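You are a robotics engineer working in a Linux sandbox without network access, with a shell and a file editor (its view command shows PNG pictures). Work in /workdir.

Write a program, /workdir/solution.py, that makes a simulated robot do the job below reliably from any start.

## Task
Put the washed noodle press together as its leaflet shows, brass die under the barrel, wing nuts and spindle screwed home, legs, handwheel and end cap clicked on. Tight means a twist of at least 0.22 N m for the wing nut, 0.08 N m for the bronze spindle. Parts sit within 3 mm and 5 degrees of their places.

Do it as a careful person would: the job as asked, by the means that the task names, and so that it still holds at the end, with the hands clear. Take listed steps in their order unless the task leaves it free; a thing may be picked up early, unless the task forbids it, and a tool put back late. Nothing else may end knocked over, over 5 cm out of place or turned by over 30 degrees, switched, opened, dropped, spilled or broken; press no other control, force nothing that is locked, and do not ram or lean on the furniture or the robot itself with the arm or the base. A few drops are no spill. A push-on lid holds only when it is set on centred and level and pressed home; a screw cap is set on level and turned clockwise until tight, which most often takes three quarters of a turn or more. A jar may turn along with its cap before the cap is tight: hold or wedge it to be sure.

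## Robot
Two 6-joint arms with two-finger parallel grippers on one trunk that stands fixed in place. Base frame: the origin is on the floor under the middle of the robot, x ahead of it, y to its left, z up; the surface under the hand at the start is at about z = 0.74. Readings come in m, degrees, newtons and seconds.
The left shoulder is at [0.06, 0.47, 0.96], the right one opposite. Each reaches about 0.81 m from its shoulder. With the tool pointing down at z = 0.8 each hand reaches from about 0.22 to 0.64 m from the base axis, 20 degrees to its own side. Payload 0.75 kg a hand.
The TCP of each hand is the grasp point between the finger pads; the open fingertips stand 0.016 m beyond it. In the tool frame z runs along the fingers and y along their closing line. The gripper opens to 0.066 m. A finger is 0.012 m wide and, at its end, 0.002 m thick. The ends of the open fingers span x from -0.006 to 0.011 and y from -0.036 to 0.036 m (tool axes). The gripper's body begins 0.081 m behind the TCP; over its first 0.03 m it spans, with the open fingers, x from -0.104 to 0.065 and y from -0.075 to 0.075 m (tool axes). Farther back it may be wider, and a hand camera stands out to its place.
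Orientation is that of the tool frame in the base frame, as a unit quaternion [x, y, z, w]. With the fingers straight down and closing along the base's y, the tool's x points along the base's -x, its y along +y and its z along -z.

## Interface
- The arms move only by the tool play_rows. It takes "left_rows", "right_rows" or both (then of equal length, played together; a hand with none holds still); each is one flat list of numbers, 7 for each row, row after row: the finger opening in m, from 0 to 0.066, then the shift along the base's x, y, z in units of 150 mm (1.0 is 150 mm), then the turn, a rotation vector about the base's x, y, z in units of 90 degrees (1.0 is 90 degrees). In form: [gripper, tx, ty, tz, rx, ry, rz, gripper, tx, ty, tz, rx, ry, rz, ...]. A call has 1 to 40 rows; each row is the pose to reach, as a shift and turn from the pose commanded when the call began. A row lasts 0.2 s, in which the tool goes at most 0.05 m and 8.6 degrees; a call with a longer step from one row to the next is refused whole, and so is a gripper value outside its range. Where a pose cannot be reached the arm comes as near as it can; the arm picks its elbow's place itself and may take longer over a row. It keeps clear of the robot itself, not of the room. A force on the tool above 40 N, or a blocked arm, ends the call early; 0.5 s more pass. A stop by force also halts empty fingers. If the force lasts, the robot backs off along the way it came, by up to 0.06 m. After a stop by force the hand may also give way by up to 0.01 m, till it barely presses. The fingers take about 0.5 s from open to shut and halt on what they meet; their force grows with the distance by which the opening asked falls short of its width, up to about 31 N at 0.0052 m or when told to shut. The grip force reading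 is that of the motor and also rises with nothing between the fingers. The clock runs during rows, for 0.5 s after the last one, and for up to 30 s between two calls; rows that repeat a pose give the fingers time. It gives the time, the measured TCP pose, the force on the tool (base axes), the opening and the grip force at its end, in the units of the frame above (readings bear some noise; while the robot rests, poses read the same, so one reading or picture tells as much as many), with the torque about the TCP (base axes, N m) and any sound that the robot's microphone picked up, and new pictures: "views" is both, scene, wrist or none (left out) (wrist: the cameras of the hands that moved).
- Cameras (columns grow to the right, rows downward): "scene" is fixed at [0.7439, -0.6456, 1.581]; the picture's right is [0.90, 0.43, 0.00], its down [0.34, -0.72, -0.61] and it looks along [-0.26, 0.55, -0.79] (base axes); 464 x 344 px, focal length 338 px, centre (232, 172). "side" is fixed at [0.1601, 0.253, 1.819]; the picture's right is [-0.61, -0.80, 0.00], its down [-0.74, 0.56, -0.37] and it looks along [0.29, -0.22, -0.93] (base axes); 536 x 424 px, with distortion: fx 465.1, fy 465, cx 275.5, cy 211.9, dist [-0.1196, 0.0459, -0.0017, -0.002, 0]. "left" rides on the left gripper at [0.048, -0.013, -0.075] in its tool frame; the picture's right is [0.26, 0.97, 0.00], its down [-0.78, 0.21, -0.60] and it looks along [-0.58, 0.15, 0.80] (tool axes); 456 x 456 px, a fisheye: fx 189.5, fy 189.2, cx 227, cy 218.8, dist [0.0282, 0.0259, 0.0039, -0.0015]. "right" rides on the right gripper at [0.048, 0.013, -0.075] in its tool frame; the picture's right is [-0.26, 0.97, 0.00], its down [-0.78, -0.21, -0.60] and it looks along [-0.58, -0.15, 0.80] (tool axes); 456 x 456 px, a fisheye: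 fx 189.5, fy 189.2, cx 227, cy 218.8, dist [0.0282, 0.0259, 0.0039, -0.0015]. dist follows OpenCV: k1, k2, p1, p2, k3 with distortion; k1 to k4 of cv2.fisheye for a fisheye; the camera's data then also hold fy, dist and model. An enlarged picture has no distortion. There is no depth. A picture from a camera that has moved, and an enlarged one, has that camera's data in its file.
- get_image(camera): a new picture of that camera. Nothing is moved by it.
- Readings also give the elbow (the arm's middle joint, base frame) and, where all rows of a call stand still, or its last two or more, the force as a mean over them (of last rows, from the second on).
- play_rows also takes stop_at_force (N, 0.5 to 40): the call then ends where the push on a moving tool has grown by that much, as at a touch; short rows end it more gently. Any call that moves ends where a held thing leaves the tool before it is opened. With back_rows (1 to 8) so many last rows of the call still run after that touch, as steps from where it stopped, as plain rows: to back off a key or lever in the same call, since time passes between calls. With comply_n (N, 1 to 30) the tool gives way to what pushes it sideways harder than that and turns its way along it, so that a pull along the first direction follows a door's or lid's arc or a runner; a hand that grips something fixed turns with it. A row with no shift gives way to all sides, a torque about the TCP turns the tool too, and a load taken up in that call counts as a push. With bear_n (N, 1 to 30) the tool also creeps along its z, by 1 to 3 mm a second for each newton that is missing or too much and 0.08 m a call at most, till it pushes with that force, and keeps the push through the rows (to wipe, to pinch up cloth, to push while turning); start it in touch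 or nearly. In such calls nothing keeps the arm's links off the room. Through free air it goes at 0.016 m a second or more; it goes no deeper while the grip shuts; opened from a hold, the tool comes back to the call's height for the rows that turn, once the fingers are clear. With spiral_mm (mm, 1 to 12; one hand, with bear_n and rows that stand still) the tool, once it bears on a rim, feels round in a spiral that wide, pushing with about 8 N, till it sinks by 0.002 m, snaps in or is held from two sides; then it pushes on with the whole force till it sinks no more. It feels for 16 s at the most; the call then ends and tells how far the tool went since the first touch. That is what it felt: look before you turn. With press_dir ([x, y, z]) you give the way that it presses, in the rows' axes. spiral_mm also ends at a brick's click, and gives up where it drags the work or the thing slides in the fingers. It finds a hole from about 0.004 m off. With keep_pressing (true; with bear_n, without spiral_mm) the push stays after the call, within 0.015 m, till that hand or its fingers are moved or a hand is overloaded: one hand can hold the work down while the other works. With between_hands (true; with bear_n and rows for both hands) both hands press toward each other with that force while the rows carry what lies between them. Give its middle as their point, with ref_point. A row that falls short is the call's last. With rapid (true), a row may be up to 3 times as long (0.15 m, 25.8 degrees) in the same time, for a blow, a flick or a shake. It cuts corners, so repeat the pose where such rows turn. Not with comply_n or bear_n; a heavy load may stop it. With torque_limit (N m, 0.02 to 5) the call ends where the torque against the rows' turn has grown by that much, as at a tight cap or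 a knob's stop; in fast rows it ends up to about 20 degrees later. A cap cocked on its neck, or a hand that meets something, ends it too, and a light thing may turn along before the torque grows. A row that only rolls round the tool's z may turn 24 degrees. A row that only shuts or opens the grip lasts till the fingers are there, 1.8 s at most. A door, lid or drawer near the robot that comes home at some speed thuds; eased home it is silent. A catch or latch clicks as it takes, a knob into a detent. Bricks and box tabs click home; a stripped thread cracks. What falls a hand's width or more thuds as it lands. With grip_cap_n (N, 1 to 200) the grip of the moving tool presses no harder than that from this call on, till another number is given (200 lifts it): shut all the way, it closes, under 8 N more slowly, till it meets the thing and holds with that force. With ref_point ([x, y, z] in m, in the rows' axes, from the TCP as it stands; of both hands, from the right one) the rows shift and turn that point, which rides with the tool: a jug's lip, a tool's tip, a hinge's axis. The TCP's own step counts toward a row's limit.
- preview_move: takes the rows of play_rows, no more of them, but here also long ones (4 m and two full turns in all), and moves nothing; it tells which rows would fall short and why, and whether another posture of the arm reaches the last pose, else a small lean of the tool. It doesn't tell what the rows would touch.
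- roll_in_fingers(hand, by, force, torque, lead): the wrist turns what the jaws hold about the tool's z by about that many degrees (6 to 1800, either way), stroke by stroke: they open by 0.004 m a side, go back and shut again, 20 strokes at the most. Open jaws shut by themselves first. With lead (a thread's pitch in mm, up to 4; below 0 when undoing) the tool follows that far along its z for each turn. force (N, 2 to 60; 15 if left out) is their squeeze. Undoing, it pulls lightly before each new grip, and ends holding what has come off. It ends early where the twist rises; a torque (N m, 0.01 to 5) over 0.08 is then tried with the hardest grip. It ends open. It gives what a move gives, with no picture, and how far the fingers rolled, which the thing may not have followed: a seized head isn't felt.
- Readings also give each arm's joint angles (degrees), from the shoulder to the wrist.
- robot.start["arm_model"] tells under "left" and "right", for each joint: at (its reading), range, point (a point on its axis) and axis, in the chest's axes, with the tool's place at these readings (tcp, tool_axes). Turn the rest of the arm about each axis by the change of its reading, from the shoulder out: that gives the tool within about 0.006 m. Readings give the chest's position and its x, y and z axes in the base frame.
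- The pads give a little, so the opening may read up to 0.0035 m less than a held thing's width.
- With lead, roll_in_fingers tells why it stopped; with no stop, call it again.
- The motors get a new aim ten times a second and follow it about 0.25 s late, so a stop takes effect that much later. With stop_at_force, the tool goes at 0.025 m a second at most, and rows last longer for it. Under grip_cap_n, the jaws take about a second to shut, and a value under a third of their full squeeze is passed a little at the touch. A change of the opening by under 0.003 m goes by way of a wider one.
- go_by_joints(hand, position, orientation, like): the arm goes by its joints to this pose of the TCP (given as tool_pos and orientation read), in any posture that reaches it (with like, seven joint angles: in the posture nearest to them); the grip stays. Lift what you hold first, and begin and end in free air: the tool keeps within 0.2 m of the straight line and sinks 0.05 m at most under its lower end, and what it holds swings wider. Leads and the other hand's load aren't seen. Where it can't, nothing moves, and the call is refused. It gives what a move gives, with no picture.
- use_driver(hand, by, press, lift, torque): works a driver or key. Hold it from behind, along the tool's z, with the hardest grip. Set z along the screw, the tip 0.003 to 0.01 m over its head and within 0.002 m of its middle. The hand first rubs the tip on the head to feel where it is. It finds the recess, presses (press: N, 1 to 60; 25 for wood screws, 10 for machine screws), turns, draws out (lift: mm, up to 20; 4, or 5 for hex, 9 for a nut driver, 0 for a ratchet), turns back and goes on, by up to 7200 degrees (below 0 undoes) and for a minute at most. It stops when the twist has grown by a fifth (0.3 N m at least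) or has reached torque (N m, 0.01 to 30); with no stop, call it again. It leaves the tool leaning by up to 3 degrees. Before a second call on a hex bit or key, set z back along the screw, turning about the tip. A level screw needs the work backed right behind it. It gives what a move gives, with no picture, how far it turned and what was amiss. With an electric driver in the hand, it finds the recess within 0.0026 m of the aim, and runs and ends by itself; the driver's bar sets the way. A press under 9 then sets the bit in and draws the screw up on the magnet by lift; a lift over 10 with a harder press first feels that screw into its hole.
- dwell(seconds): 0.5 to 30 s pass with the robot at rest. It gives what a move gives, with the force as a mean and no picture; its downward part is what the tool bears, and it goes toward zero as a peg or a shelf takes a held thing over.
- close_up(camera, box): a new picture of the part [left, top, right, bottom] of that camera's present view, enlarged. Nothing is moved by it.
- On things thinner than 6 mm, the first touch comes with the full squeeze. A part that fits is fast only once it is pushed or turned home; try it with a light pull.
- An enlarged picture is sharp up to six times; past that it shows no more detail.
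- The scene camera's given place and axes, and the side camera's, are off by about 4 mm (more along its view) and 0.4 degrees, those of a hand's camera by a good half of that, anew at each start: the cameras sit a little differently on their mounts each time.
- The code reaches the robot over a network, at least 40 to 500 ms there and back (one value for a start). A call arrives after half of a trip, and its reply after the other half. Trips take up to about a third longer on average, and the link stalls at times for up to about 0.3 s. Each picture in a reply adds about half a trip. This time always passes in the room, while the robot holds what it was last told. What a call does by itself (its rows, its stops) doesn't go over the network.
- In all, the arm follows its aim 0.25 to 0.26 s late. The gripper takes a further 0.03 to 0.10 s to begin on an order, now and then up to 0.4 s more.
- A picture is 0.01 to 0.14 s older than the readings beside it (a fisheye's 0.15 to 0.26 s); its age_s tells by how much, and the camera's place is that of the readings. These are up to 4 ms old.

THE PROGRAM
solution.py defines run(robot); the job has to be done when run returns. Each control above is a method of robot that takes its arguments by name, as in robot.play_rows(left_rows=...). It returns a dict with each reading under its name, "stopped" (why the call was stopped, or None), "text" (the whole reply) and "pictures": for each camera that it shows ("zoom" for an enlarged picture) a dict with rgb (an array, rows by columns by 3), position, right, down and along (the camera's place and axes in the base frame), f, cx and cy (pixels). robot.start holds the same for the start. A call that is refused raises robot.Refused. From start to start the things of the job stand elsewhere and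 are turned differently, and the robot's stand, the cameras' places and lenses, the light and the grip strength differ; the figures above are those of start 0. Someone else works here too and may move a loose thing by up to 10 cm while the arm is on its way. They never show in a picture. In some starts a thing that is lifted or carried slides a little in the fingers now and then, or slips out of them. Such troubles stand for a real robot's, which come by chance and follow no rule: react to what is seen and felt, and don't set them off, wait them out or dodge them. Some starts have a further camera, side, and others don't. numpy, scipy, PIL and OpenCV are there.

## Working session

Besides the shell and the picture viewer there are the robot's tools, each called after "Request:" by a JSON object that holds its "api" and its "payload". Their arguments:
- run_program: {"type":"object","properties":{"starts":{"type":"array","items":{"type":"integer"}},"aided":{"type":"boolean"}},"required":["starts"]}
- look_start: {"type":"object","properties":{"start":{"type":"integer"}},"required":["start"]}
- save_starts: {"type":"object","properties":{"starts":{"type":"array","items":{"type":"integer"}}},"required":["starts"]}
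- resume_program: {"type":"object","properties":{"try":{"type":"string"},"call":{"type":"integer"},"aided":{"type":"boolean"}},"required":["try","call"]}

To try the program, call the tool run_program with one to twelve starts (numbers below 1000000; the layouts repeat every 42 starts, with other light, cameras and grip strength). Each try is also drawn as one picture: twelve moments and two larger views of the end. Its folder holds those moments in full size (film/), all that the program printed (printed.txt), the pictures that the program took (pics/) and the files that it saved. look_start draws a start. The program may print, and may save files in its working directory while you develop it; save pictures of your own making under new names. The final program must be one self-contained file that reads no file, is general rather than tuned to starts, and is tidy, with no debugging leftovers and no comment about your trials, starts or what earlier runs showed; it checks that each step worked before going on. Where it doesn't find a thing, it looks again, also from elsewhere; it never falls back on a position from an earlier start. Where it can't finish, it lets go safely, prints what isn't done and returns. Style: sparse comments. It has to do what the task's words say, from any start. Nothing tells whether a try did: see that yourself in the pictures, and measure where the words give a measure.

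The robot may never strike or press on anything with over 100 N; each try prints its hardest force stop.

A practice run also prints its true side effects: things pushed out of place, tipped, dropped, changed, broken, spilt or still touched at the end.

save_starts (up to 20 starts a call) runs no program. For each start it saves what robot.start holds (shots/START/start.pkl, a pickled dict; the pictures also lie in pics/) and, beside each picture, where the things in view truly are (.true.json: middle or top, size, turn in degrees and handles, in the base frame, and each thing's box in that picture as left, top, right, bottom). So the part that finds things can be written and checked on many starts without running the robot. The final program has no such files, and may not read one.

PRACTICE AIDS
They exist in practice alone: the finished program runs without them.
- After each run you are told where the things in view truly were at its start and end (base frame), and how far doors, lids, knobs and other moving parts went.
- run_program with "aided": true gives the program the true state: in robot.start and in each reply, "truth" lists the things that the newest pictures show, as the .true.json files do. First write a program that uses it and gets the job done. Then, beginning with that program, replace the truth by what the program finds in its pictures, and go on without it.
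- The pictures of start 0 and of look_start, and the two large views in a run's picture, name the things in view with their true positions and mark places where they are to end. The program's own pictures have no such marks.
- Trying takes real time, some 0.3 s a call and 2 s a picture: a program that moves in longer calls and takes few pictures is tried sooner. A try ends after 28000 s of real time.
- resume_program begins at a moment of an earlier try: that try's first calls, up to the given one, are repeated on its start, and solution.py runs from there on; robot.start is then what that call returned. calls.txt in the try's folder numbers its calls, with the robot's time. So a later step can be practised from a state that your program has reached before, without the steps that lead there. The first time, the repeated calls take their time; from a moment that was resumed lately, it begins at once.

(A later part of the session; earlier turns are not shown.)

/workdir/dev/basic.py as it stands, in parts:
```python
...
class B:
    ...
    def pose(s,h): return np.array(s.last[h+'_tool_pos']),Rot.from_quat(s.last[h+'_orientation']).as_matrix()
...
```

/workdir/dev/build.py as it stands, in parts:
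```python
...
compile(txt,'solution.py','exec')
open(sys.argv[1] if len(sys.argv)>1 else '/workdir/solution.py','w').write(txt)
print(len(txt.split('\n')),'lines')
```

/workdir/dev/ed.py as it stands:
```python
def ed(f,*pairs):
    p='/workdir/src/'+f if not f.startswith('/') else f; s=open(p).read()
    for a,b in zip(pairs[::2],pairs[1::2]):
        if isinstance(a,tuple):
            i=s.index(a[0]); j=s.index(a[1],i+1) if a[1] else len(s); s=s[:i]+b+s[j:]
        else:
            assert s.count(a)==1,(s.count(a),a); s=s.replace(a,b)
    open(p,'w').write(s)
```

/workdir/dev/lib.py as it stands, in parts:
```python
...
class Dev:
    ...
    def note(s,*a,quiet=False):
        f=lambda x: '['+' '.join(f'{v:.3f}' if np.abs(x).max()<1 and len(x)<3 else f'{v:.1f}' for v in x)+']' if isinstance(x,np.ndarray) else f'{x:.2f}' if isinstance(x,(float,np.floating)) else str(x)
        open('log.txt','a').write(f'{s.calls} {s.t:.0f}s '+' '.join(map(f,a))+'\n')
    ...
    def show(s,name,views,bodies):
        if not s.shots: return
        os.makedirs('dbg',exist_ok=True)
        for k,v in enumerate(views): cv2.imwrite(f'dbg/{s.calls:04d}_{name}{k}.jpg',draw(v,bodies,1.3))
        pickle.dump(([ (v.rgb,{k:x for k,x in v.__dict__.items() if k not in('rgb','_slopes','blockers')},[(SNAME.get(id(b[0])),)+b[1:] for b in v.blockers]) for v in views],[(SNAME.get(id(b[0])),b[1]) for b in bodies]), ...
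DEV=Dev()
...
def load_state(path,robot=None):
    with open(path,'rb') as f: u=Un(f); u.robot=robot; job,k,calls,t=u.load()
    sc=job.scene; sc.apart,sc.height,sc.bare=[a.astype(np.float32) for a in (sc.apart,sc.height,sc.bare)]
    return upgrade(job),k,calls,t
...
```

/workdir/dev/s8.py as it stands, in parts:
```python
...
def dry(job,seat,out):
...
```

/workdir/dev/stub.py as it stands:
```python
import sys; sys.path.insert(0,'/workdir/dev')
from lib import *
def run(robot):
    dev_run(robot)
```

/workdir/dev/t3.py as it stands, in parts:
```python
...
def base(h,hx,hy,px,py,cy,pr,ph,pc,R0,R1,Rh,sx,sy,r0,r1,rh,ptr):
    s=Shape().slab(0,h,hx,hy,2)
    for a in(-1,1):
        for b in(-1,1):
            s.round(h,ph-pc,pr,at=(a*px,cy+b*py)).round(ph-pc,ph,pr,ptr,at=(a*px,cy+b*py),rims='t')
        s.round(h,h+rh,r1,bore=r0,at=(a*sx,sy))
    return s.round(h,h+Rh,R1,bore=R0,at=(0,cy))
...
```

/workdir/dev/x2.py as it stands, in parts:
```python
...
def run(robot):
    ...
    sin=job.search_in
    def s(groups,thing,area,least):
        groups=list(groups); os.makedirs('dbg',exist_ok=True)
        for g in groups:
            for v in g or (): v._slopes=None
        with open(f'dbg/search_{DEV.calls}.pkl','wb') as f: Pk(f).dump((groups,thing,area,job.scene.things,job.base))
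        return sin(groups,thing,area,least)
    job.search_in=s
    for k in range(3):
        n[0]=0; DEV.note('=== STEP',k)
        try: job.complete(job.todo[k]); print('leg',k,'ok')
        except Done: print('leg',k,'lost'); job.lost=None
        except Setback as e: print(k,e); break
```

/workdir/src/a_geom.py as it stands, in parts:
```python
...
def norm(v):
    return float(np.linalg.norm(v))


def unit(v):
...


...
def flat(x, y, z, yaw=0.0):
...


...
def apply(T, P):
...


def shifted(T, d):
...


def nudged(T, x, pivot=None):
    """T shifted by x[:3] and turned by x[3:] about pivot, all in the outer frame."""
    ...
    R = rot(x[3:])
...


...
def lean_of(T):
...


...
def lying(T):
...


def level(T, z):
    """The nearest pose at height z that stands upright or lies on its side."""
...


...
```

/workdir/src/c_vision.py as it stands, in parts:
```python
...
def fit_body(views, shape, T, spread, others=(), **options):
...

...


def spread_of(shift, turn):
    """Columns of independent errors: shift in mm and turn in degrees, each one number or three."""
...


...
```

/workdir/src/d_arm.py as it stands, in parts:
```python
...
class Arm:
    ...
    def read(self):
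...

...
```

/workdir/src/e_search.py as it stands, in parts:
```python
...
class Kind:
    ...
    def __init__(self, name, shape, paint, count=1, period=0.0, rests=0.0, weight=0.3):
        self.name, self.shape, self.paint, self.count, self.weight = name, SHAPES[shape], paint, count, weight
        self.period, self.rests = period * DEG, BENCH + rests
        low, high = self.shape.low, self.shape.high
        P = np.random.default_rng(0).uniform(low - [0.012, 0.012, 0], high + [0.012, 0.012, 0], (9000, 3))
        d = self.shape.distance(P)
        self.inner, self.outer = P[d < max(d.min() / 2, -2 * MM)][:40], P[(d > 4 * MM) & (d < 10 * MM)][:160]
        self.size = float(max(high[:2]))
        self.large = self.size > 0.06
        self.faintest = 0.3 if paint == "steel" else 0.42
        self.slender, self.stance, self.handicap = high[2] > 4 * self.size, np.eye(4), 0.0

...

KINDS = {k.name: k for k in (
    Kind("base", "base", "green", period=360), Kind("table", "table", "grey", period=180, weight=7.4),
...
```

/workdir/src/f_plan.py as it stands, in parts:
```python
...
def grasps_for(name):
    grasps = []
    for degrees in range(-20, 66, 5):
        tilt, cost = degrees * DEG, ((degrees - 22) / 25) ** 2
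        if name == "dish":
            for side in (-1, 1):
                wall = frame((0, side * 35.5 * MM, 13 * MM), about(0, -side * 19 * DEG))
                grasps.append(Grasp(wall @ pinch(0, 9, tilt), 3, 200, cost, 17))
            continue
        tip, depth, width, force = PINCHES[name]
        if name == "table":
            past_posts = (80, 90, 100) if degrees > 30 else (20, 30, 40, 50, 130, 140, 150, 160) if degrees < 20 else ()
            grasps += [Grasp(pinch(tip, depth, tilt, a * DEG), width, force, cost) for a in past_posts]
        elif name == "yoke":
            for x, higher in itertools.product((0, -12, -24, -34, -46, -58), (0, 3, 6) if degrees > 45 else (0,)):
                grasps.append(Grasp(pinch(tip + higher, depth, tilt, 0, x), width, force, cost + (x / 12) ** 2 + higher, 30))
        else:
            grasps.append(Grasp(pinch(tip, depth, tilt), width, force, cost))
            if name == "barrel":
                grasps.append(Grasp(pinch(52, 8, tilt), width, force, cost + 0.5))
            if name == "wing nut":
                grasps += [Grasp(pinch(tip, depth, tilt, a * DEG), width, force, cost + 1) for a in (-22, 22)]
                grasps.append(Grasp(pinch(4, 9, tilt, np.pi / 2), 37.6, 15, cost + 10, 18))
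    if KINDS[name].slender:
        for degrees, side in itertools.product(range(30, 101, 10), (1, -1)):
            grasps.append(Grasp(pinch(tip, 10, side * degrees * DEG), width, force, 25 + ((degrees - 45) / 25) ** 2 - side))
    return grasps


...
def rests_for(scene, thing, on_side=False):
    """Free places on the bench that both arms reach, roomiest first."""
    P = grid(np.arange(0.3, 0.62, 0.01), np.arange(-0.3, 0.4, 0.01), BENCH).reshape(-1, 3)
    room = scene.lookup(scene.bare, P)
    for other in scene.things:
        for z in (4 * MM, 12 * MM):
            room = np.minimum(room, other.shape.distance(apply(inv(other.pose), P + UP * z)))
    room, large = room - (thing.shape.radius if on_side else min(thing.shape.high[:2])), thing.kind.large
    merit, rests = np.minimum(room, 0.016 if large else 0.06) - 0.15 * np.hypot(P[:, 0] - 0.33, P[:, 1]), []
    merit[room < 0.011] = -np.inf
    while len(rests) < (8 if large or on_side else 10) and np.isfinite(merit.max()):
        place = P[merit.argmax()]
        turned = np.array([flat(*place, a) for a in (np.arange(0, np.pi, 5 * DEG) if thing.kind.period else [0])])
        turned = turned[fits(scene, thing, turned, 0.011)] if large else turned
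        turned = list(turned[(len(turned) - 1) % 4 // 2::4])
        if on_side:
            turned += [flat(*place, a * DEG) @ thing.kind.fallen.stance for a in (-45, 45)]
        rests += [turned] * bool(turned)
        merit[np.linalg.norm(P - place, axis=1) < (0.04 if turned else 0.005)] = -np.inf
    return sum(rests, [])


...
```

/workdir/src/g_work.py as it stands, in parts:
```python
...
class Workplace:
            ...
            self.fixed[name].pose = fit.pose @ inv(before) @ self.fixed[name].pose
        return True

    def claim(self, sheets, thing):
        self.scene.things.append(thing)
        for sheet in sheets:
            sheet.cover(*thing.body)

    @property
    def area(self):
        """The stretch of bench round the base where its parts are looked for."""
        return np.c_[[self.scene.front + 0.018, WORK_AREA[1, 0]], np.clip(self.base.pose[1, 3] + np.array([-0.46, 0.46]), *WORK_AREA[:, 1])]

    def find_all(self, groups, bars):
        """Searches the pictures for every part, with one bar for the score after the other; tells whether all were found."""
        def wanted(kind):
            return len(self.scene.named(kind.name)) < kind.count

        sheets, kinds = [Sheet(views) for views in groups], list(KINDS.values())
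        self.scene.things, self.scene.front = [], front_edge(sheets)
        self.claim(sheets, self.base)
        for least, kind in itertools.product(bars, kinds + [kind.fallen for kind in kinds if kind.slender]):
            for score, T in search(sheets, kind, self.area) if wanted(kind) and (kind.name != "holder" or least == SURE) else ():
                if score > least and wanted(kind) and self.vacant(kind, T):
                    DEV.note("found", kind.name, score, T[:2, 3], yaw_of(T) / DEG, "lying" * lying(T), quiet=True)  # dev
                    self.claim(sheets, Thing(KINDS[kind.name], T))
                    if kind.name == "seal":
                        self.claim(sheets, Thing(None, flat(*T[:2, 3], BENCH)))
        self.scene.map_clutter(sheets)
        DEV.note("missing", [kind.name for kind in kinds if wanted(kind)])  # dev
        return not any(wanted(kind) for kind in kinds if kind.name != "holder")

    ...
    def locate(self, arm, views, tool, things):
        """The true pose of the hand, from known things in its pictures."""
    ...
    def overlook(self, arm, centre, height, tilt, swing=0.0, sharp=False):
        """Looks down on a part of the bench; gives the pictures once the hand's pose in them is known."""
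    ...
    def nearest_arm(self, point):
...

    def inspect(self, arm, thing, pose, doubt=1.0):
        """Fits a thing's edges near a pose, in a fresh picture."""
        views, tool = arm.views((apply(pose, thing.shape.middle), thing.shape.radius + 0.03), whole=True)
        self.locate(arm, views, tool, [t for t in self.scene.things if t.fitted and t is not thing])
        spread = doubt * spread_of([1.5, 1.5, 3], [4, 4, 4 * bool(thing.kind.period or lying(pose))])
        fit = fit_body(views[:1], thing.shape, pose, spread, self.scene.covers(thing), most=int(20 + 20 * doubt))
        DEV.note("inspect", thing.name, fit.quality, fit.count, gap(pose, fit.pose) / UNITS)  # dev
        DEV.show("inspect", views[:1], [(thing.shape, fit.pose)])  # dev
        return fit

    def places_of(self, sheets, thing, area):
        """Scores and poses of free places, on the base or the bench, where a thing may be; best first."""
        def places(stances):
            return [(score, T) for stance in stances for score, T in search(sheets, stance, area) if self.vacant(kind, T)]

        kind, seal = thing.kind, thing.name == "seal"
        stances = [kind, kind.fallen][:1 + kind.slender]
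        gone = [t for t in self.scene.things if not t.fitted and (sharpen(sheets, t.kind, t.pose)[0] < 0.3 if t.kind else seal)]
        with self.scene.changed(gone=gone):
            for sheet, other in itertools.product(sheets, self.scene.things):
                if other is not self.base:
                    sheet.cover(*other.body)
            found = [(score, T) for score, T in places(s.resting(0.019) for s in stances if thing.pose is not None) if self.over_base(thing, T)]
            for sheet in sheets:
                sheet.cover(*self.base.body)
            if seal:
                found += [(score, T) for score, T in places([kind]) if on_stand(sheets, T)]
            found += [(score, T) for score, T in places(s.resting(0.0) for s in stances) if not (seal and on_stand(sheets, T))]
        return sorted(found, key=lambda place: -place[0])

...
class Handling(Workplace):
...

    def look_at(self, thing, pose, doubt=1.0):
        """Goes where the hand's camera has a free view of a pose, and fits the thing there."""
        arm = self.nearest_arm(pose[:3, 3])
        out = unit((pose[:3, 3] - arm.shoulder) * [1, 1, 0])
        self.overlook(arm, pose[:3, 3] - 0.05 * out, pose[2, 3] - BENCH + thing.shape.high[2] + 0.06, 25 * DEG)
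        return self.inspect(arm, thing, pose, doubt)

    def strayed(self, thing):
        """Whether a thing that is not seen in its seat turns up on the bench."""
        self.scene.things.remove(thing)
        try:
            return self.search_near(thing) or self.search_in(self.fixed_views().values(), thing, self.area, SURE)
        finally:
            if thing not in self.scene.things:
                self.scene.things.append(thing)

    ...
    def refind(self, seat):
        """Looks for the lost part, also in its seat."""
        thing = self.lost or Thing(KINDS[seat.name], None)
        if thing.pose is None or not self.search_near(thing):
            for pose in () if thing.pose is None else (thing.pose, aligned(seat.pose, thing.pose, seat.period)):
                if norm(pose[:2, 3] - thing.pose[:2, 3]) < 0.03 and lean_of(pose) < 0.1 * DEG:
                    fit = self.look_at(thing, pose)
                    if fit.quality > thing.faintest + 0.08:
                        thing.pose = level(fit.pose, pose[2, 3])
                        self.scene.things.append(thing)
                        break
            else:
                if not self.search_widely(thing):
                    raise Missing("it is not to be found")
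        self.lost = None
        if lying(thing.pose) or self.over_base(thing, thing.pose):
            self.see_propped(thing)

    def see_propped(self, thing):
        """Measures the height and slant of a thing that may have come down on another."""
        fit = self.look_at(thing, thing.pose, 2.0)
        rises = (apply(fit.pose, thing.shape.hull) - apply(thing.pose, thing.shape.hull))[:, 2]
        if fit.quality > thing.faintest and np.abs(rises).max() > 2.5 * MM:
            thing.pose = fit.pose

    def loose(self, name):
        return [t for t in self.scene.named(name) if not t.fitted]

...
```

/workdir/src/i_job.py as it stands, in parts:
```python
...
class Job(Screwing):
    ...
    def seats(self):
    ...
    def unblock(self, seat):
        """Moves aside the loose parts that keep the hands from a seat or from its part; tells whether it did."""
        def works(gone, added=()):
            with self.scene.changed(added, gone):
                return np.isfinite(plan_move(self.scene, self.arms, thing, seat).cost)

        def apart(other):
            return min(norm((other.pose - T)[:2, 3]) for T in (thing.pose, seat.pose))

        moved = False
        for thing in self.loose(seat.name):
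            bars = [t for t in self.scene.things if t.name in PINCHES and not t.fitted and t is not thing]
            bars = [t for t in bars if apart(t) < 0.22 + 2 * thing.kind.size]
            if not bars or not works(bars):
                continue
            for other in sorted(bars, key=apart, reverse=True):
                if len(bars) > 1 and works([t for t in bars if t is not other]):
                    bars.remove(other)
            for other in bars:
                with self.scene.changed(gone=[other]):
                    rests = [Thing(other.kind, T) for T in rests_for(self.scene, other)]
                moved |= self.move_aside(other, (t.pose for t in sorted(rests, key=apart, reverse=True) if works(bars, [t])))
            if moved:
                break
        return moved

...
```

```bash
cd /workdir && cat > /tmp/e.py <<'E'
from ed import ed
ed('e_search.py',
('''    @property
    def fallen(self):''','KINDS = {'),'''    @property
    def fallen(self):
        """The looks that a slender kind has when it lies on its side."""
        looks = []
        for paint in (self.paint, "steel")[:self.slender * (1 + (self.paint == "mirror"))]:
            kind = copy.copy(self)
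            kind.stance, kind.period, kind.large = shifted(ON_SIDE, [self.shape.middle[2], 0, self.size]), 2 * np.pi, True
            kind.paint, kind.handicap = paint, {"mirror": 0.12, "steel": -0.05}.get(paint, 0.0)
            looks.append(kind)
        return looks


''','self.slender, self.stance, self.handicap = high[2] > 4 * self.size,','self.slender, self.stance, self.handicap = bool(high[2] > 4 * self.size),')
ed('f_plan.py','thing.kind.fallen.stance','thing.kind.fallen[0].stance')
ed('g_work.py',
'kinds + [kind.fallen for kind in kinds if kind.slender]','kinds + [look for kind in kinds for look in kind.fallen[:1]]',
'stances = [kind, kind.fallen][:1 + kind.slender]','stances = [kind, *kind.fallen]',
('    def inspect(','        DEV.note("inspect"'),'''    def close_view(self, arm, thing, pose):
        views, tool = arm.views((apply(pose, thing.shape.middle), thing.shape.radius + 0.03), whole=True)
        self.locate(arm, views, tool, [t for t in self.scene.things if t.fitted and t is not thing])
        return views[0]

    def inspect(self, arm, thing, pose):
        """Fits a thing's edges near a pose, in a fresh picture."""
        views = [self.close_view(arm, thing, pose)]
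        fit = fit_body(views, thing.shape, pose, spread_of([1.5, 1.5, 3], [4, 4, 4 * bool(thing.kind.period)]), self.scene.covers(thing))
''',
('    def look_at(','    def strayed'),'''    def go_over(self, thing, pose, swing=0.0):
        """Takes a hand to where its camera has a free view of a thing's pose; gives the arm."""
        middle = apply(pose, thing.shape.middle)
        arm, top = self.nearest_arm(middle), apply(pose, thing.shape.hull)[:, 2].max()
        out = rot(UP * swing) @ unit((middle - arm.shoulder) * [1, 1, 0])
        self.overlook(arm, middle - 0.05 * out, top - BENCH + 0.06, 25 * DEG, swing)
        return arm

    def look_at(self, thing, pose):
        return self.inspect(self.go_over(thing, pose), thing, pose)

''',
('    def see_propped(','    def loose('),'''    def see_fallen(self, thing):
        """Measures from two sides how a thing lies that may have come down on another."""
        T, shape = thing.pose, thing.shape
        middle, covers = apply(T, shape.middle), self.scene.covers(thing)
        views = [self.close_view(self.go_over(thing, T, swing), thing, T) for swing in (-0.35, 0.35)]
        ways = itertools.product((0, np.pi), (-12, 0, 12), (-6, 0, 6)) if lying(T) else [(0, 0, 0)]
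        starts = [nudged(nudged(T, np.r_[0, 0, 0, UP * turn], middle), np.r_[T[:3, 2] * along * MM, T[:3, 1] * slant * DEG], middle)
                  for turn, slant, along in ways]
        fit = max((fit_body(views, shape, start, spread_of([3, 3, 6], 5), covers, most=60) for start in starts), key=lambda f: f.quality)
        DEV.note("fallen", fit.quality, fit.count, apply(fit.pose, shape.middle) / MM, lean_of(fit.pose) / DEG)  # dev
        DEV.show("fallen", views, [(shape, fit.pose)])  # dev
        if fit.quality > thing.faintest:
            flat_down = level(fit.pose, T[2, 3])
            propped = np.abs(apply(fit.pose, shape.hull) - apply(flat_down, shape.hull)).max() > 3 * MM
            thing.pose = fit.pose if propped else flat_down

''','self.see_propped(thing)','self.see_fallen(thing)')
E
PYTHONPATH=dev python3 /tmp/e.py
python3 - <<'E'
s=open('/workdir/dev/x2.py').read()
s=s.replace("""    for k in range(3):
        n[0]=0; DEV.note('=== STEP',k)
""","""    for k in range(3):
        n[0]=0; DEV.note('=== STEP',k); job.todo[k].meant=min(job.loose('leg'),key=lambda t:norm(t.pose[:3,3]-job.base.pose[:3,3]))
""").replace("job.lost=None\n","job.lost=None; break\n")
open('/workdir/solution.py','w').write(s); open('/workdir/dev/x2.py','w').write(s)
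E
```

```text
(no output)
```

Request:
{"api": "run_program", "payload": {"starts": [25,0,33,12]}}

```text
start 25: the program ran to its end; ended at 417 s after 250 calls; force stops 0; side effects: none; picture: runs/043_start25/film.png
truly, at the start (base frame, m): green press base middle [0.495, -0.008, 0.756], turned -90.0 degrees; white catch dish middle [0.365, 0.298, 0.754], turned 13.0 degrees; press table middle [0.589, 0.259, 0.807], turned -89.0 degrees; brass die middle [0.63, -0.066, 0.749], turned -107.0 degrees; black die middle [0.349, -0.058, 0.749], turned 71.0 degrees; white die middle [0.355, -0.129, 0.749], turned 165.0 degrees; orange seal middle [0.309, 0.07, 0.752], turned -89.0 degrees; steel barrel middle [0.381, 0.199, 0.775], turned -82.0 degrees; cream piston middle [0.436, -0.192, 0.778], turned -104.0 degrees; blue barrel lid middle [0.474, -0.274, 0.748], turned -82.0 degrees; green yoke middle [0.59, -0.238, 0.747], turned -85.0 degrees; steel leg middle [0.506, 0.34, 0.775], turned 175.0 degrees; steel leg middle [0.473, 0.182, 0.775], turned 94.0 degrees; steel leg middle [0.455, 0.253, 0.775], turned 3.0 degrees; steel leg middle [0.359, 0.003, 0.775], turned 5.0 degrees; wing nut middle [0.674, -0.299, 0.749], turned -126.0 degrees
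truly, at the end (base frame, m): green press base middle [0.495, -0.008, 0.756], turned -90.0 degrees; white catch dish middle [0.365, 0.298, 0.754], turned 13.0 degrees; press table middle [0.59, 0.259, 0.807], turned -89.0 degrees; brass die middle [0.63, -0.066, 0.749], turned -107.0 degrees; black die middle [0.349, -0.058, 0.749], turned 71.0 degrees; white die middle [0.355, -0.129, 0.749], turned 165.0 degrees; orange seal middle [0.309, 0.07, 0.752], turned -89.0 degrees; steel barrel middle [0.381, 0.199, 0.775], turned -82.0 degrees; cream piston middle [0.436, -0.192, 0.778], turned -104.0 degrees; blue barrel lid middle [0.474, -0.274, 0.748], turned -82.0 degrees; green yoke middle [0.59, -0.238, 0.747], turned -85.0 degrees; steel leg middle [0.506, 0.34, 0.775], turned 175.0 degrees; steel leg middle [0.561, -0.088, 0.792], turned -14.0 degrees; steel leg middle [0.489, 0.03, 0.791], turned -47.0 degrees; steel leg middle [0.561, 0.072, 0.792], turned 39.0 degrees; wing nut middle [0.674, -0.299, 0.749], turned -126.0 degrees
leg: it has slipped out of the fingers
leg 0 ok
leg: it has slipped out of the fingers
leg 1 ok
leg: it has slipped out of the fingers
leg 2 lost

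start 0: the program ran to its end; ended at 1389 s after 622 calls; force stops 0; side effects: none; picture: runs/043_start0/film.png
truly, at the start (base frame, m): green press base middle [0.539, -0.014, 0.756], turned 6.0 degrees; white catch dish middle [0.345, 0.292, 0.754], turned -90.0 degrees; press table middle [0.584, 0.266, 0.807], turned -90.0 degrees; brass die middle [0.332, 0.028, 0.749], turned -100.0 degrees; black die middle [0.368, -0.051, 0.749], turned -59.0 degrees; white die middle [0.319, -0.162, 0.749], turned 93.0 degrees; orange seal middle [0.306, 0.111, 0.752], turned -83.0 degrees; steel barrel middle [0.352, 0.195, 0.775], turned -85.0 degrees; cream piston middle [0.468, -0.157, 0.778], turned -93.0 degrees; blue barrel lid middle [0.498, -0.235, 0.748], turned -84.0 degrees; green yoke middle [0.617, -0.209, 0.747], turned -82.0 degrees; steel leg middle [0.385, 0.364, 0.775], turned 67.0 degrees; steel leg middle [0.492, 0.226, 0.775], turned -46.0 degrees; steel leg middle [0.466, 0.164, 0.775], turned -92.0 degrees; steel leg middle [0.389, 0.05, 0.775], turned 47.0 degrees; wing nut middle [0.332, -0.231, 0.749], turned -157.0 degrees
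truly, at the end (base frame, m): green press base middle [0.539, -0.014, 0.756], turned 6.0 degrees; white catch dish middle [0.345, 0.292, 0.754], turned -90.0 degrees; press table middle [0.603, 0.161, 0.807], turned -160.0 degrees; brass die middle [0.332, 0.028, 0.749], turned -100.0 degrees; black die middle [0.368, -0.051, 0.749], turned -59.0 degrees; white die middle [0.319, -0.162, 0.749], turned 93.0 degrees; orange seal middle [0.306, 0.111, 0.752], turned -83.0 degrees; steel barrel middle [0.35, 0.196, 0.775], turned -85.0 degrees; cream piston middle [0.468, -0.157, 0.778], turned -93.0 degrees; blue barrel lid middle [0.498, -0.235, 0.748], turned -84.0 degrees; green yoke middle [0.617, -0.209, 0.747], turned -82.0 degrees; steel leg middle [0.385, 0.364, 0.775], turned 67.0 degrees; steel leg middle [0.492, 0.226, 0.775], turned -46.0 degrees; steel leg middle [0.303, -0.088, 0.775], turned -162.0 degrees; steel leg middle [0.522, 0.01, 0.769], turned -96.0 degrees; wing nut middle [0.332, -0.231, 0.749], turned -157.0 degrees
leg: it has slipped out of the fingers
leg: no hand can take it to its place
leg: no hand can take it to its place
leg: no hand can take it to its place
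leg: no hand can take it to its place
leg: no hand can take it to its place
leg: no hand can take it to its place
leg: no hand can take it to its place
leg: no hand can take it to its place
leg: no hand can take it to its place
leg: no hand can take it to its place
leg: no hand can take it to its place
leg: no hand can take it to its place
leg: no hand can take it to its place
leg: no hand can take it to its place
leg: no hand can take it to its place
0 the leg could not be put in place

start 33: the program ran to its end; ended at 846 s after 367 calls; force stops 0; side effects: none; picture: runs/043_start33/film.png
truly, at the start (base frame, m): green press base middle [0.467, -0.005, 0.756], turned -89.0 degrees; white catch dish middle [0.341, 0.31, 0.754], turned -162.0 degrees; press table middle [0.577, 0.27, 0.807], turned -100.0 degrees; brass die middle [0.307, 0.035, 0.749], turned 78.0 degrees; black die middle [0.318, -0.042, 0.749], turned 145.0 degrees; white die middle [0.325, -0.236, 0.749], turned 74.0 degrees; orange seal middle [0.308, 0.129, 0.752], turned -100.0 degrees; steel barrel middle [0.611, -0.033, 0.775], turned 98.0 degrees; cream piston middle [0.421, -0.208, 0.778], turned 38.0 degrees; blue barrel lid middle [0.52, -0.171, 0.748], turned -65.0 degrees; green yoke middle [0.614, -0.216, 0.747], turned -81.0 degrees; steel leg middle [0.476, 0.338, 0.775], turned -172.0 degrees; steel leg middle [0.437, 0.277, 0.775], turned 99.0 degrees; steel leg middle [0.377, 0.18, 0.775], turned -64.0 degrees; steel leg middle [0.466, 0.147, 0.775], turned -1.0 degrees; wing nut middle [0.6, -0.105, 0.749], turned -163.0 degrees
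truly, at the end (base frame, m): green press base middle [0.468, -0.005, 0.756], turned -89.0 degrees; white catch dish middle [0.341, 0.31, 0.754], turned -162.0 degrees; press table middle [0.598, 0.36, 0.807], turned 25.0 degrees; brass die middle [0.307, 0.035, 0.749], turned 78.0 degrees; black die middle [0.318, -0.042, 0.749], turned 145.0 degrees; white die middle [0.325, -0.236, 0.749], turned 74.0 degrees; orange seal middle [0.549, -0.298, 0.742], turned -89.0 degrees; steel barrel middle [0.611, -0.033, 0.775], turned 98.0 degrees; cream piston middle [0.421, -0.208, 0.778], turned 38.0 degrees; blue barrel lid middle [0.52, -0.171, 0.748], turned -65.0 degrees; green yoke middle [0.614, -0.216, 0.747], turned -81.0 degrees; steel leg middle [0.461, 0.075, 0.792], turned -58.0 degrees; steel leg middle [0.437, 0.277, 0.775], turned 99.0 degrees; steel leg middle [0.534, -0.084, 0.792], turned 17.0 degrees; steel leg middle [0.533, 0.076, 0.792], turned 124.0 degrees; wing nut middle [0.6, -0.105, 0.749], turned -163.0 degrees
leg: it has slipped out of the fingers
leg: no hand can take it to its place
leg: no hand can take it to its place
leg: no hand can take it to its place
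leg: no hand can take it to its place
leg: no hand can take it to its place
leg: no hand can take it to its place
leg 0 ok
leg: it has slipped out of the fingers
leg 1 ok
leg: it has slipped out of the fingers
leg 2 ok

start 12: the program ran to its end; ended at 581 s after 349 calls; force stops 0; side effects: none; picture: runs/043_start12/film.png
truly, at the start (base frame, m): green press base middle [0.499, -0.002, 0.756], turned -96.0 degrees; white catch dish middle [0.374, 0.307, 0.754], turned -66.0 degrees; press table middle [0.596, 0.256, 0.807], turned -87.0 degrees; brass die middle [0.312, 0.018, 0.749], turned -77.0 degrees; black die middle [0.349, -0.062, 0.749], turned -94.0 degrees; white die middle [0.313, -0.132, 0.749], turned -28.0 degrees; orange seal middle [0.297, 0.1, 0.752], turned -95.0 degrees; steel barrel middle [0.354, 0.204, 0.775], turned -90.0 degrees; cream piston middle [0.679, -0.299, 0.778], turned -62.0 degrees; blue barrel lid middle [0.516, -0.245, 0.748], turned -96.0 degrees; green yoke middle [0.598, -0.218, 0.747], turned -90.0 degrees; steel leg middle [0.509, 0.241, 0.775], turned 58.0 degrees; steel leg middle [0.492, 0.184, 0.775], turned -123.0 degrees; steel leg middle [0.295, 0.221, 0.775], turned 17.0 degrees; steel leg middle [0.385, 0.146, 0.775], turned -79.0 degrees; wing nut middle [0.491, -0.168, 0.749], turned -167.0 degrees
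truly, at the end (base frame, m): green press base middle [0.498, -0.001, 0.756], turned -96.0 degrees; white catch dish middle [0.374, 0.307, 0.754], turned -66.0 degrees; press table middle [0.596, 0.256, 0.807], turned -87.0 degrees; brass die middle [0.312, 0.018, 0.749], turned -77.0 degrees; black die middle [0.349, -0.062, 0.749], turned -94.0 degrees; white die middle [0.313, -0.132, 0.749], turned -28.0 degrees; orange seal middle [0.297, 0.1, 0.752], turned -95.0 degrees; steel barrel middle [0.354, 0.204, 0.775], turned -90.0 degrees; cream piston middle [0.679, -0.299, 0.778], turned -62.0 degrees; blue barrel lid middle [0.516, -0.245, 0.748], turned -96.0 degrees; green yoke middle [0.598, -0.218, 0.747], turned -90.0 degrees; steel leg middle [0.499, 0.062, 0.8], turned 2.0 degrees; steel leg middle [0.572, 0.072, 0.792], turned -144.0 degrees; steel leg middle [0.295, 0.221, 0.775], turned 17.0 degrees; steel leg middle [0.556, -0.088, 0.792], turned -62.0 degrees; wing nut middle [0.491, -0.168, 0.749], turned -167.0 degrees
leg: it has slipped out of the fingers
leg: the press is not to be made out from here
leg 0 ok
leg: it has slipped out of the fingers
leg: the right arm was stopped (stopped in row 9 (right hand): the held thing left the tool; the commanded pose is now the measured one)
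leg 1 ok
leg: it is not where it was
leg 2 lost
```

```bash
cd /workdir; for s in 25 0 33 12; do echo == $s; grep -E "STEP|DROP|searched|PLAN|fallen|TROUBLE|>>" runs/043_start$s/log.txt | awk '{k=$1" "$3; if(k==p){c++}else{c=0}; p=k; if(c<1) print}' | cut -c1-120 | head -36; done
```

```text
== 25
41 72s === STEP 0
41 72s PLAN leg left 2.73 seat tilt 25.00 [0.359 -0.001] [0.561 0.069]
54 103s DROP [446.7 -7.4 790.0]
56 106s TROUBLE Setback('it has slipped out of the fingers') check_hold<drop<set_down<advance
63 113s searched leg 0.92 [461.4 -17.4 770.0] 0.00 lying
75 129s fallen 0.71 209 [454.1 -52.5 772.9] 90.73
75 129s PLAN leg right 42.09 seat tilt 50.00 [0.459 -0.017] [0.561 0.069]
107 192s   >> heard: snap
113 199s === STEP 1
113 199s PLAN leg left 11.43 rest tilt 10.00 [0.471 0.178] [0.370 0.050]
127 237s DROP [484.4 73.6 790.0]
129 239s TROUBLE Setback('it has slipped out of the fingers') check_hold<drop<set_down<advance
136 246s searched leg 0.95 [552.6 140.7 751.0] 0.00 lying
148 263s fallen 0.65 281 [521.0 160.1 751.6] 89.65
148 263s PLAN leg left 80.90 rest tilt 70.00 [0.551 0.141] [0.495 0.185]
173 305s PLAN leg left 38.77 seat tilt 60.00 [0.495 0.185] [0.562 -0.091]
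204 362s   >> heard: snap
210 368s === STEP 2
210 368s PLAN leg left 2.51 seat tilt 15.00 [0.454 0.248] [0.489 0.069]
222 394s DROP [489.1 27.6 790.0]
224 397s TROUBLE Setback('it has slipped out of the fingers') check_hold<drop<set_down<advance
231 403s searched leg 0.68 [358.3 -86.3 740.0] 0.00 
250 413s searched leg 0.66 [488.7 25.5 759.0] 0.00 
== 0
38 77s === STEP 0
38 77s PLAN leg right 8.73 seat tilt 50.00 [0.386 0.049] [0.617 -0.015]
51 105s DROP [485.1 5.7 790.0]
53 108s TROUBLE Setback('it has slipped out of the fingers') check_hold<drop<set_down<advance
60 116s searched leg 0.77 [485.5 6.6 770.0] 0.00 lying
72 134s fallen 0.73 204 [520.3 7.9 769.4] 95.74
72 134s TROUBLE Stuck('no hand can take it to its place') advance<complete
73 138s TROUBLE Stuck('no hand can take it to its place') advance<complete
74 140s PLAN leg left 2.59 seat tilt 20.00 [0.464 0.162] [0.300 -0.090]
99 221s TROUBLE Stuck('no hand can take it to its place') advance<complete
100 222s TROUBLE Stuck('no hand can take it to its place') advance<complete
101 224s PLAN table left 34.63 drag tilt 0.00 [0.582 0.264] [0.563 0.300]
118 274s searched table 0.88 [565.0 297.4 740.0] 96.00 
118 274s PLAN table left 30.20 drag tilt 0.00 [0.565 0.297] [0.544 0.332]
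135 311s searched table 0.90 [547.5 330.0 740.0] 115.50 
135 311s PLAN table left 17.99 seat tilt 45.00 [0.547 0.330] [0.600 0.160]
163 368s TROUBLE Stuck('no hand can take it to its place') advance<complete
164 370s TROUBLE Stuck('no hand can take it to its place') advance<complete
165 372s PLAN table left 176.87 drag tilt 20.00 [0.600 0.160] [0.501 0.150]
182 414s searched table 0.88 [504.0 148.2 740.0] 16.50 
182 414s PLAN table right 65.34 drag tilt 50.00 [0.504 0.148] [0.437 0.128]
201 469s searched table 0.90 [439.6 127.9 740.0] 19.50 
201 469s PLAN table left 39.83 rest tilt 0.00 [0.440 0.128] [0.480 0.130]
225 520s PLAN table left 20.83 seat tilt 40.00 [0.480 0.130] [0.600 0.160]
254 572s TROUBLE Stuck('no hand can take it to its place') advance<complete
255 574s TROUBLE Stuck('no hand can take it to its place') advance<complete
256 575s PLAN table left 176.87 drag tilt 20.00 [0.600 0.160] [0.501 0.150]
273 616s searched table 0.87 [506.2 147.1 740.0] 16.50 
273 616s PLAN table right 67.29 drag tilt 50.00 [0.506 0.147] [0.439 0.127]
292 672s searched table 0.91 [440.5 128.6 740.0] 19.50 
292 672s PLAN table left 39.87 rest tilt 0.00 [0.440 0.129] [0.480 0.130]
317 726s PLAN table left 20.84 seat tilt 40.00 [0.480 0.130] [0.600 0.160]
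345 775s TROUBLE Stuck('no hand can take it to its place') advance<complete
346 777s TROUBLE Stuck('no hand can take it to its place') advance<complete
347 779s PLAN table left 176.87 drag tilt 20.00 [0.600 0.160] [0.501 0.150]
365 821s searched table 0.88 [506.4 146.2 740.0] 16.50 
== 33
36 78s === STEP 0
36 78s PLAN leg left 2.50 seat tilt 20.00 [0.468 0.147] [0.535 0.076]
49 112s DROP [468.8 82.9 790.0]
51 117s TROUBLE Setback('it has slipped out of the fingers') check_hold<drop<set_down<advance
58 124s searched leg 0.84 [481.0 183.7 751.0] 0.00 lying
70 146s fallen 0.69 210 [515.1 172.7 750.2] 90.27
70 146s TROUBLE Stuck('no hand can take it to its place') advance<complete
71 150s TROUBLE Stuck('no hand can take it to its place') advance<complete
72 152s PLAN leg left 4.69 seat tilt 35.00 [0.478 0.338] [0.300 -0.160]
97 222s TROUBLE Stuck('no hand can take it to its place') advance<complete
98 223s TROUBLE Stuck('no hand can take it to its place') advance<complete
99 225s PLAN seal right 9.98 seat tilt 25.00 [0.310 0.128] [0.550 -0.300]
125 297s TROUBLE Stuck('no hand can take it to its place') advance<complete
126 298s TROUBLE Stuck('no hand can take it to its place') advance<complete
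127 300s PLAN table left 23.61 drag tilt 0.00 [0.580 0.270] [0.542 0.284]
145 372s searched table 0.94 [544.5 285.1 740.0] 78.00 
145 372s PLAN table left 11.11 seat tilt 5.00 [0.544 0.285] [0.600 0.360]
170 423s PLAN leg left 46.28 seat tilt 80.00 [0.480 0.180] [0.535 0.076]
196 480s   >> heard: snap
202 488s === STEP 1
202 488s PLAN leg right 9.64 seat tilt 50.00 [0.380 0.179] [0.537 -0.084]
218 533s DROP [427.9 80.4 790.0]
220 536s TROUBLE Setback('it has slipped out of the fingers') check_hold<drop<set_down<advance
228 556s searched leg 0.90 [452.8 77.3 770.0] 0.00 lying
240 576s fallen 0.66 207 [456.0 40.1 766.7] 90.47
240 576s PLAN leg right 37.06 seat tilt 50.00 [0.447 0.075] [0.537 -0.084]
266 644s   >> heard: snap
272 652s === STEP 2
272 652s PLAN leg left 4.18 seat tilt 35.00 [0.300 -0.160] [0.463 0.075]
285 690s DROP [443.0 -29.6 790.0]
287 693s TROUBLE Setback('it has slipped out of the fingers') check_hold<drop<set_down<advance
294 703s searched leg 0.78 [460.5 -31.4 770.0] 0.00 lying
306 722s fallen 0.70 214 [483.7 -4.3 769.2] 96.27
306 722s PLAN leg left 81.58 rest tilt 100.00 [0.454 -0.024] [0.405 0.235]
338 786s PLAN leg left 30.34 seat tilt 50.00 [0.405 0.235] [0.463 0.075]
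361 836s   >> heard: snap
== 12
39 71s === STEP 0
39 71s PLAN leg left 3.18 seat tilt 30.00 [0.487 0.190] [0.567 0.078]
52 101s DROP [492.3 45.4 790.0]
54 103s TROUBLE Setback('it has slipped out of the fingers') check_hold<drop<set_down<advance
61 110s searched leg 0.82 [511.5 46.3 770.0] 0.00 lying
73 124s fallen 0.59 229 [526.0 79.3 767.0] 89.96
73 124s PLAN leg left 40.71 seat tilt 50.00 [0.511 0.047] [0.567 0.078]
116 193s TROUBLE Setback('the press is not to be made out from here') measure<put<drop<set_down
136 219s   >> heard: snap
141 224s === STEP 1
141 224s PLAN leg right 6.46 seat tilt 45.00 [0.379 0.153] [0.551 -0.082]
152 255s   >> stopped in row 9 (right hand): the held thing left the tool; the commanded pose is now the measured one
153 256s TROUBLE Setback('it has slipped out of the fingers') check_hold<take<advance<complete
161 276s searched leg 0.68 [399.7 150.6 751.0] 0.00 lying
177 287s searched leg 0.90 [399.8 151.5 751.0] 0.00 lying
189 315s fallen 0.61 184 [375.1 123.7 750.1] 91.94
189 315s PLAN leg right 33.65 seat tilt 50.00 [0.398 0.151] [0.551 -0.082]
202 354s   >> stopped in row 9 (right hand): the held thing left the tool; the commanded pose is now the measured one
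203 355s TROUBLE Stopped('the right arm was stopped (stopped in row 9 (right hand): the held thing left the play<follow<
211 374s searched leg 0.79 [361.4 178.9 751.0] 0.00 lying
223 394s fallen 0.77 94 [351.1 144.6 751.0] 91.75
223 394s PLAN leg right 35.71 seat tilt 50.00 [0.359 0.179] [0.551 -0.082]
251 455s   >> heard: snap
263 471s === STEP 2
263 471s PLAN leg left 2.21 seat tilt 15.00 [0.505 0.247] [0.496 0.085]
277 503s DROP [496.9 77.5 790.0]
295 521s searched leg 0.61 [514.9 27.5 770.0] 0.00 lying
312 533s searched leg 0.68 [496.9 83.4 770.0] 0.00 lying
315 554s TROUBLE Setback('it is not where it was') sight<reach_for<tamp<advance
321 559s searched leg 0.60 [520.3 14.6 770.0] 0.00 lying
349 580s searched leg 0.68 [495.0 82.9 770.0] 0.00 lying
```

```bash
cd /workdir && cat > /tmp/e.py <<'E'
from ed import ed
ed('f_plan.py','itertools.product(range(30, 101, 10), (1, -1))','itertools.product((*range(30, 101, 10), 115, 130), (1, -1))')
ed('i_job.py','if not bars or not works(bars):','if not bars or works([]) or not works(bars):')
E
PYTHONPATH=dev python3 /tmp/e.py; cat > dev/s46.py <<'E'
from s8 import *
job=load_state('/workdir/runs/043_start0/state_0.pkl')[0]
leg=min(job.loose('leg'),key=lambda t:t.pose[1,3]); k=leg.kind.fallen[0]
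for yaw in(180,0):
    leg.pose=flat(.52,.008,BENCH+.018,yaw*DEG)@k.stance; leg.fitted=False; seat=job.seats()[0]; seat.meant=leg; out=[]; t0=time.time(); job.unblock=lambda s:False
    dry(job,seat,out); print(yaw,out,time.time()-t0)
E
python3 dev/s46.py; cp dev/stub.py solution.py; cp -r src bak/src_h
```

```text
180 ['leg:l115/89>r60/36'] 14.215167045593262
0 ['leg:r45/25'] 5.1712751388549805
```

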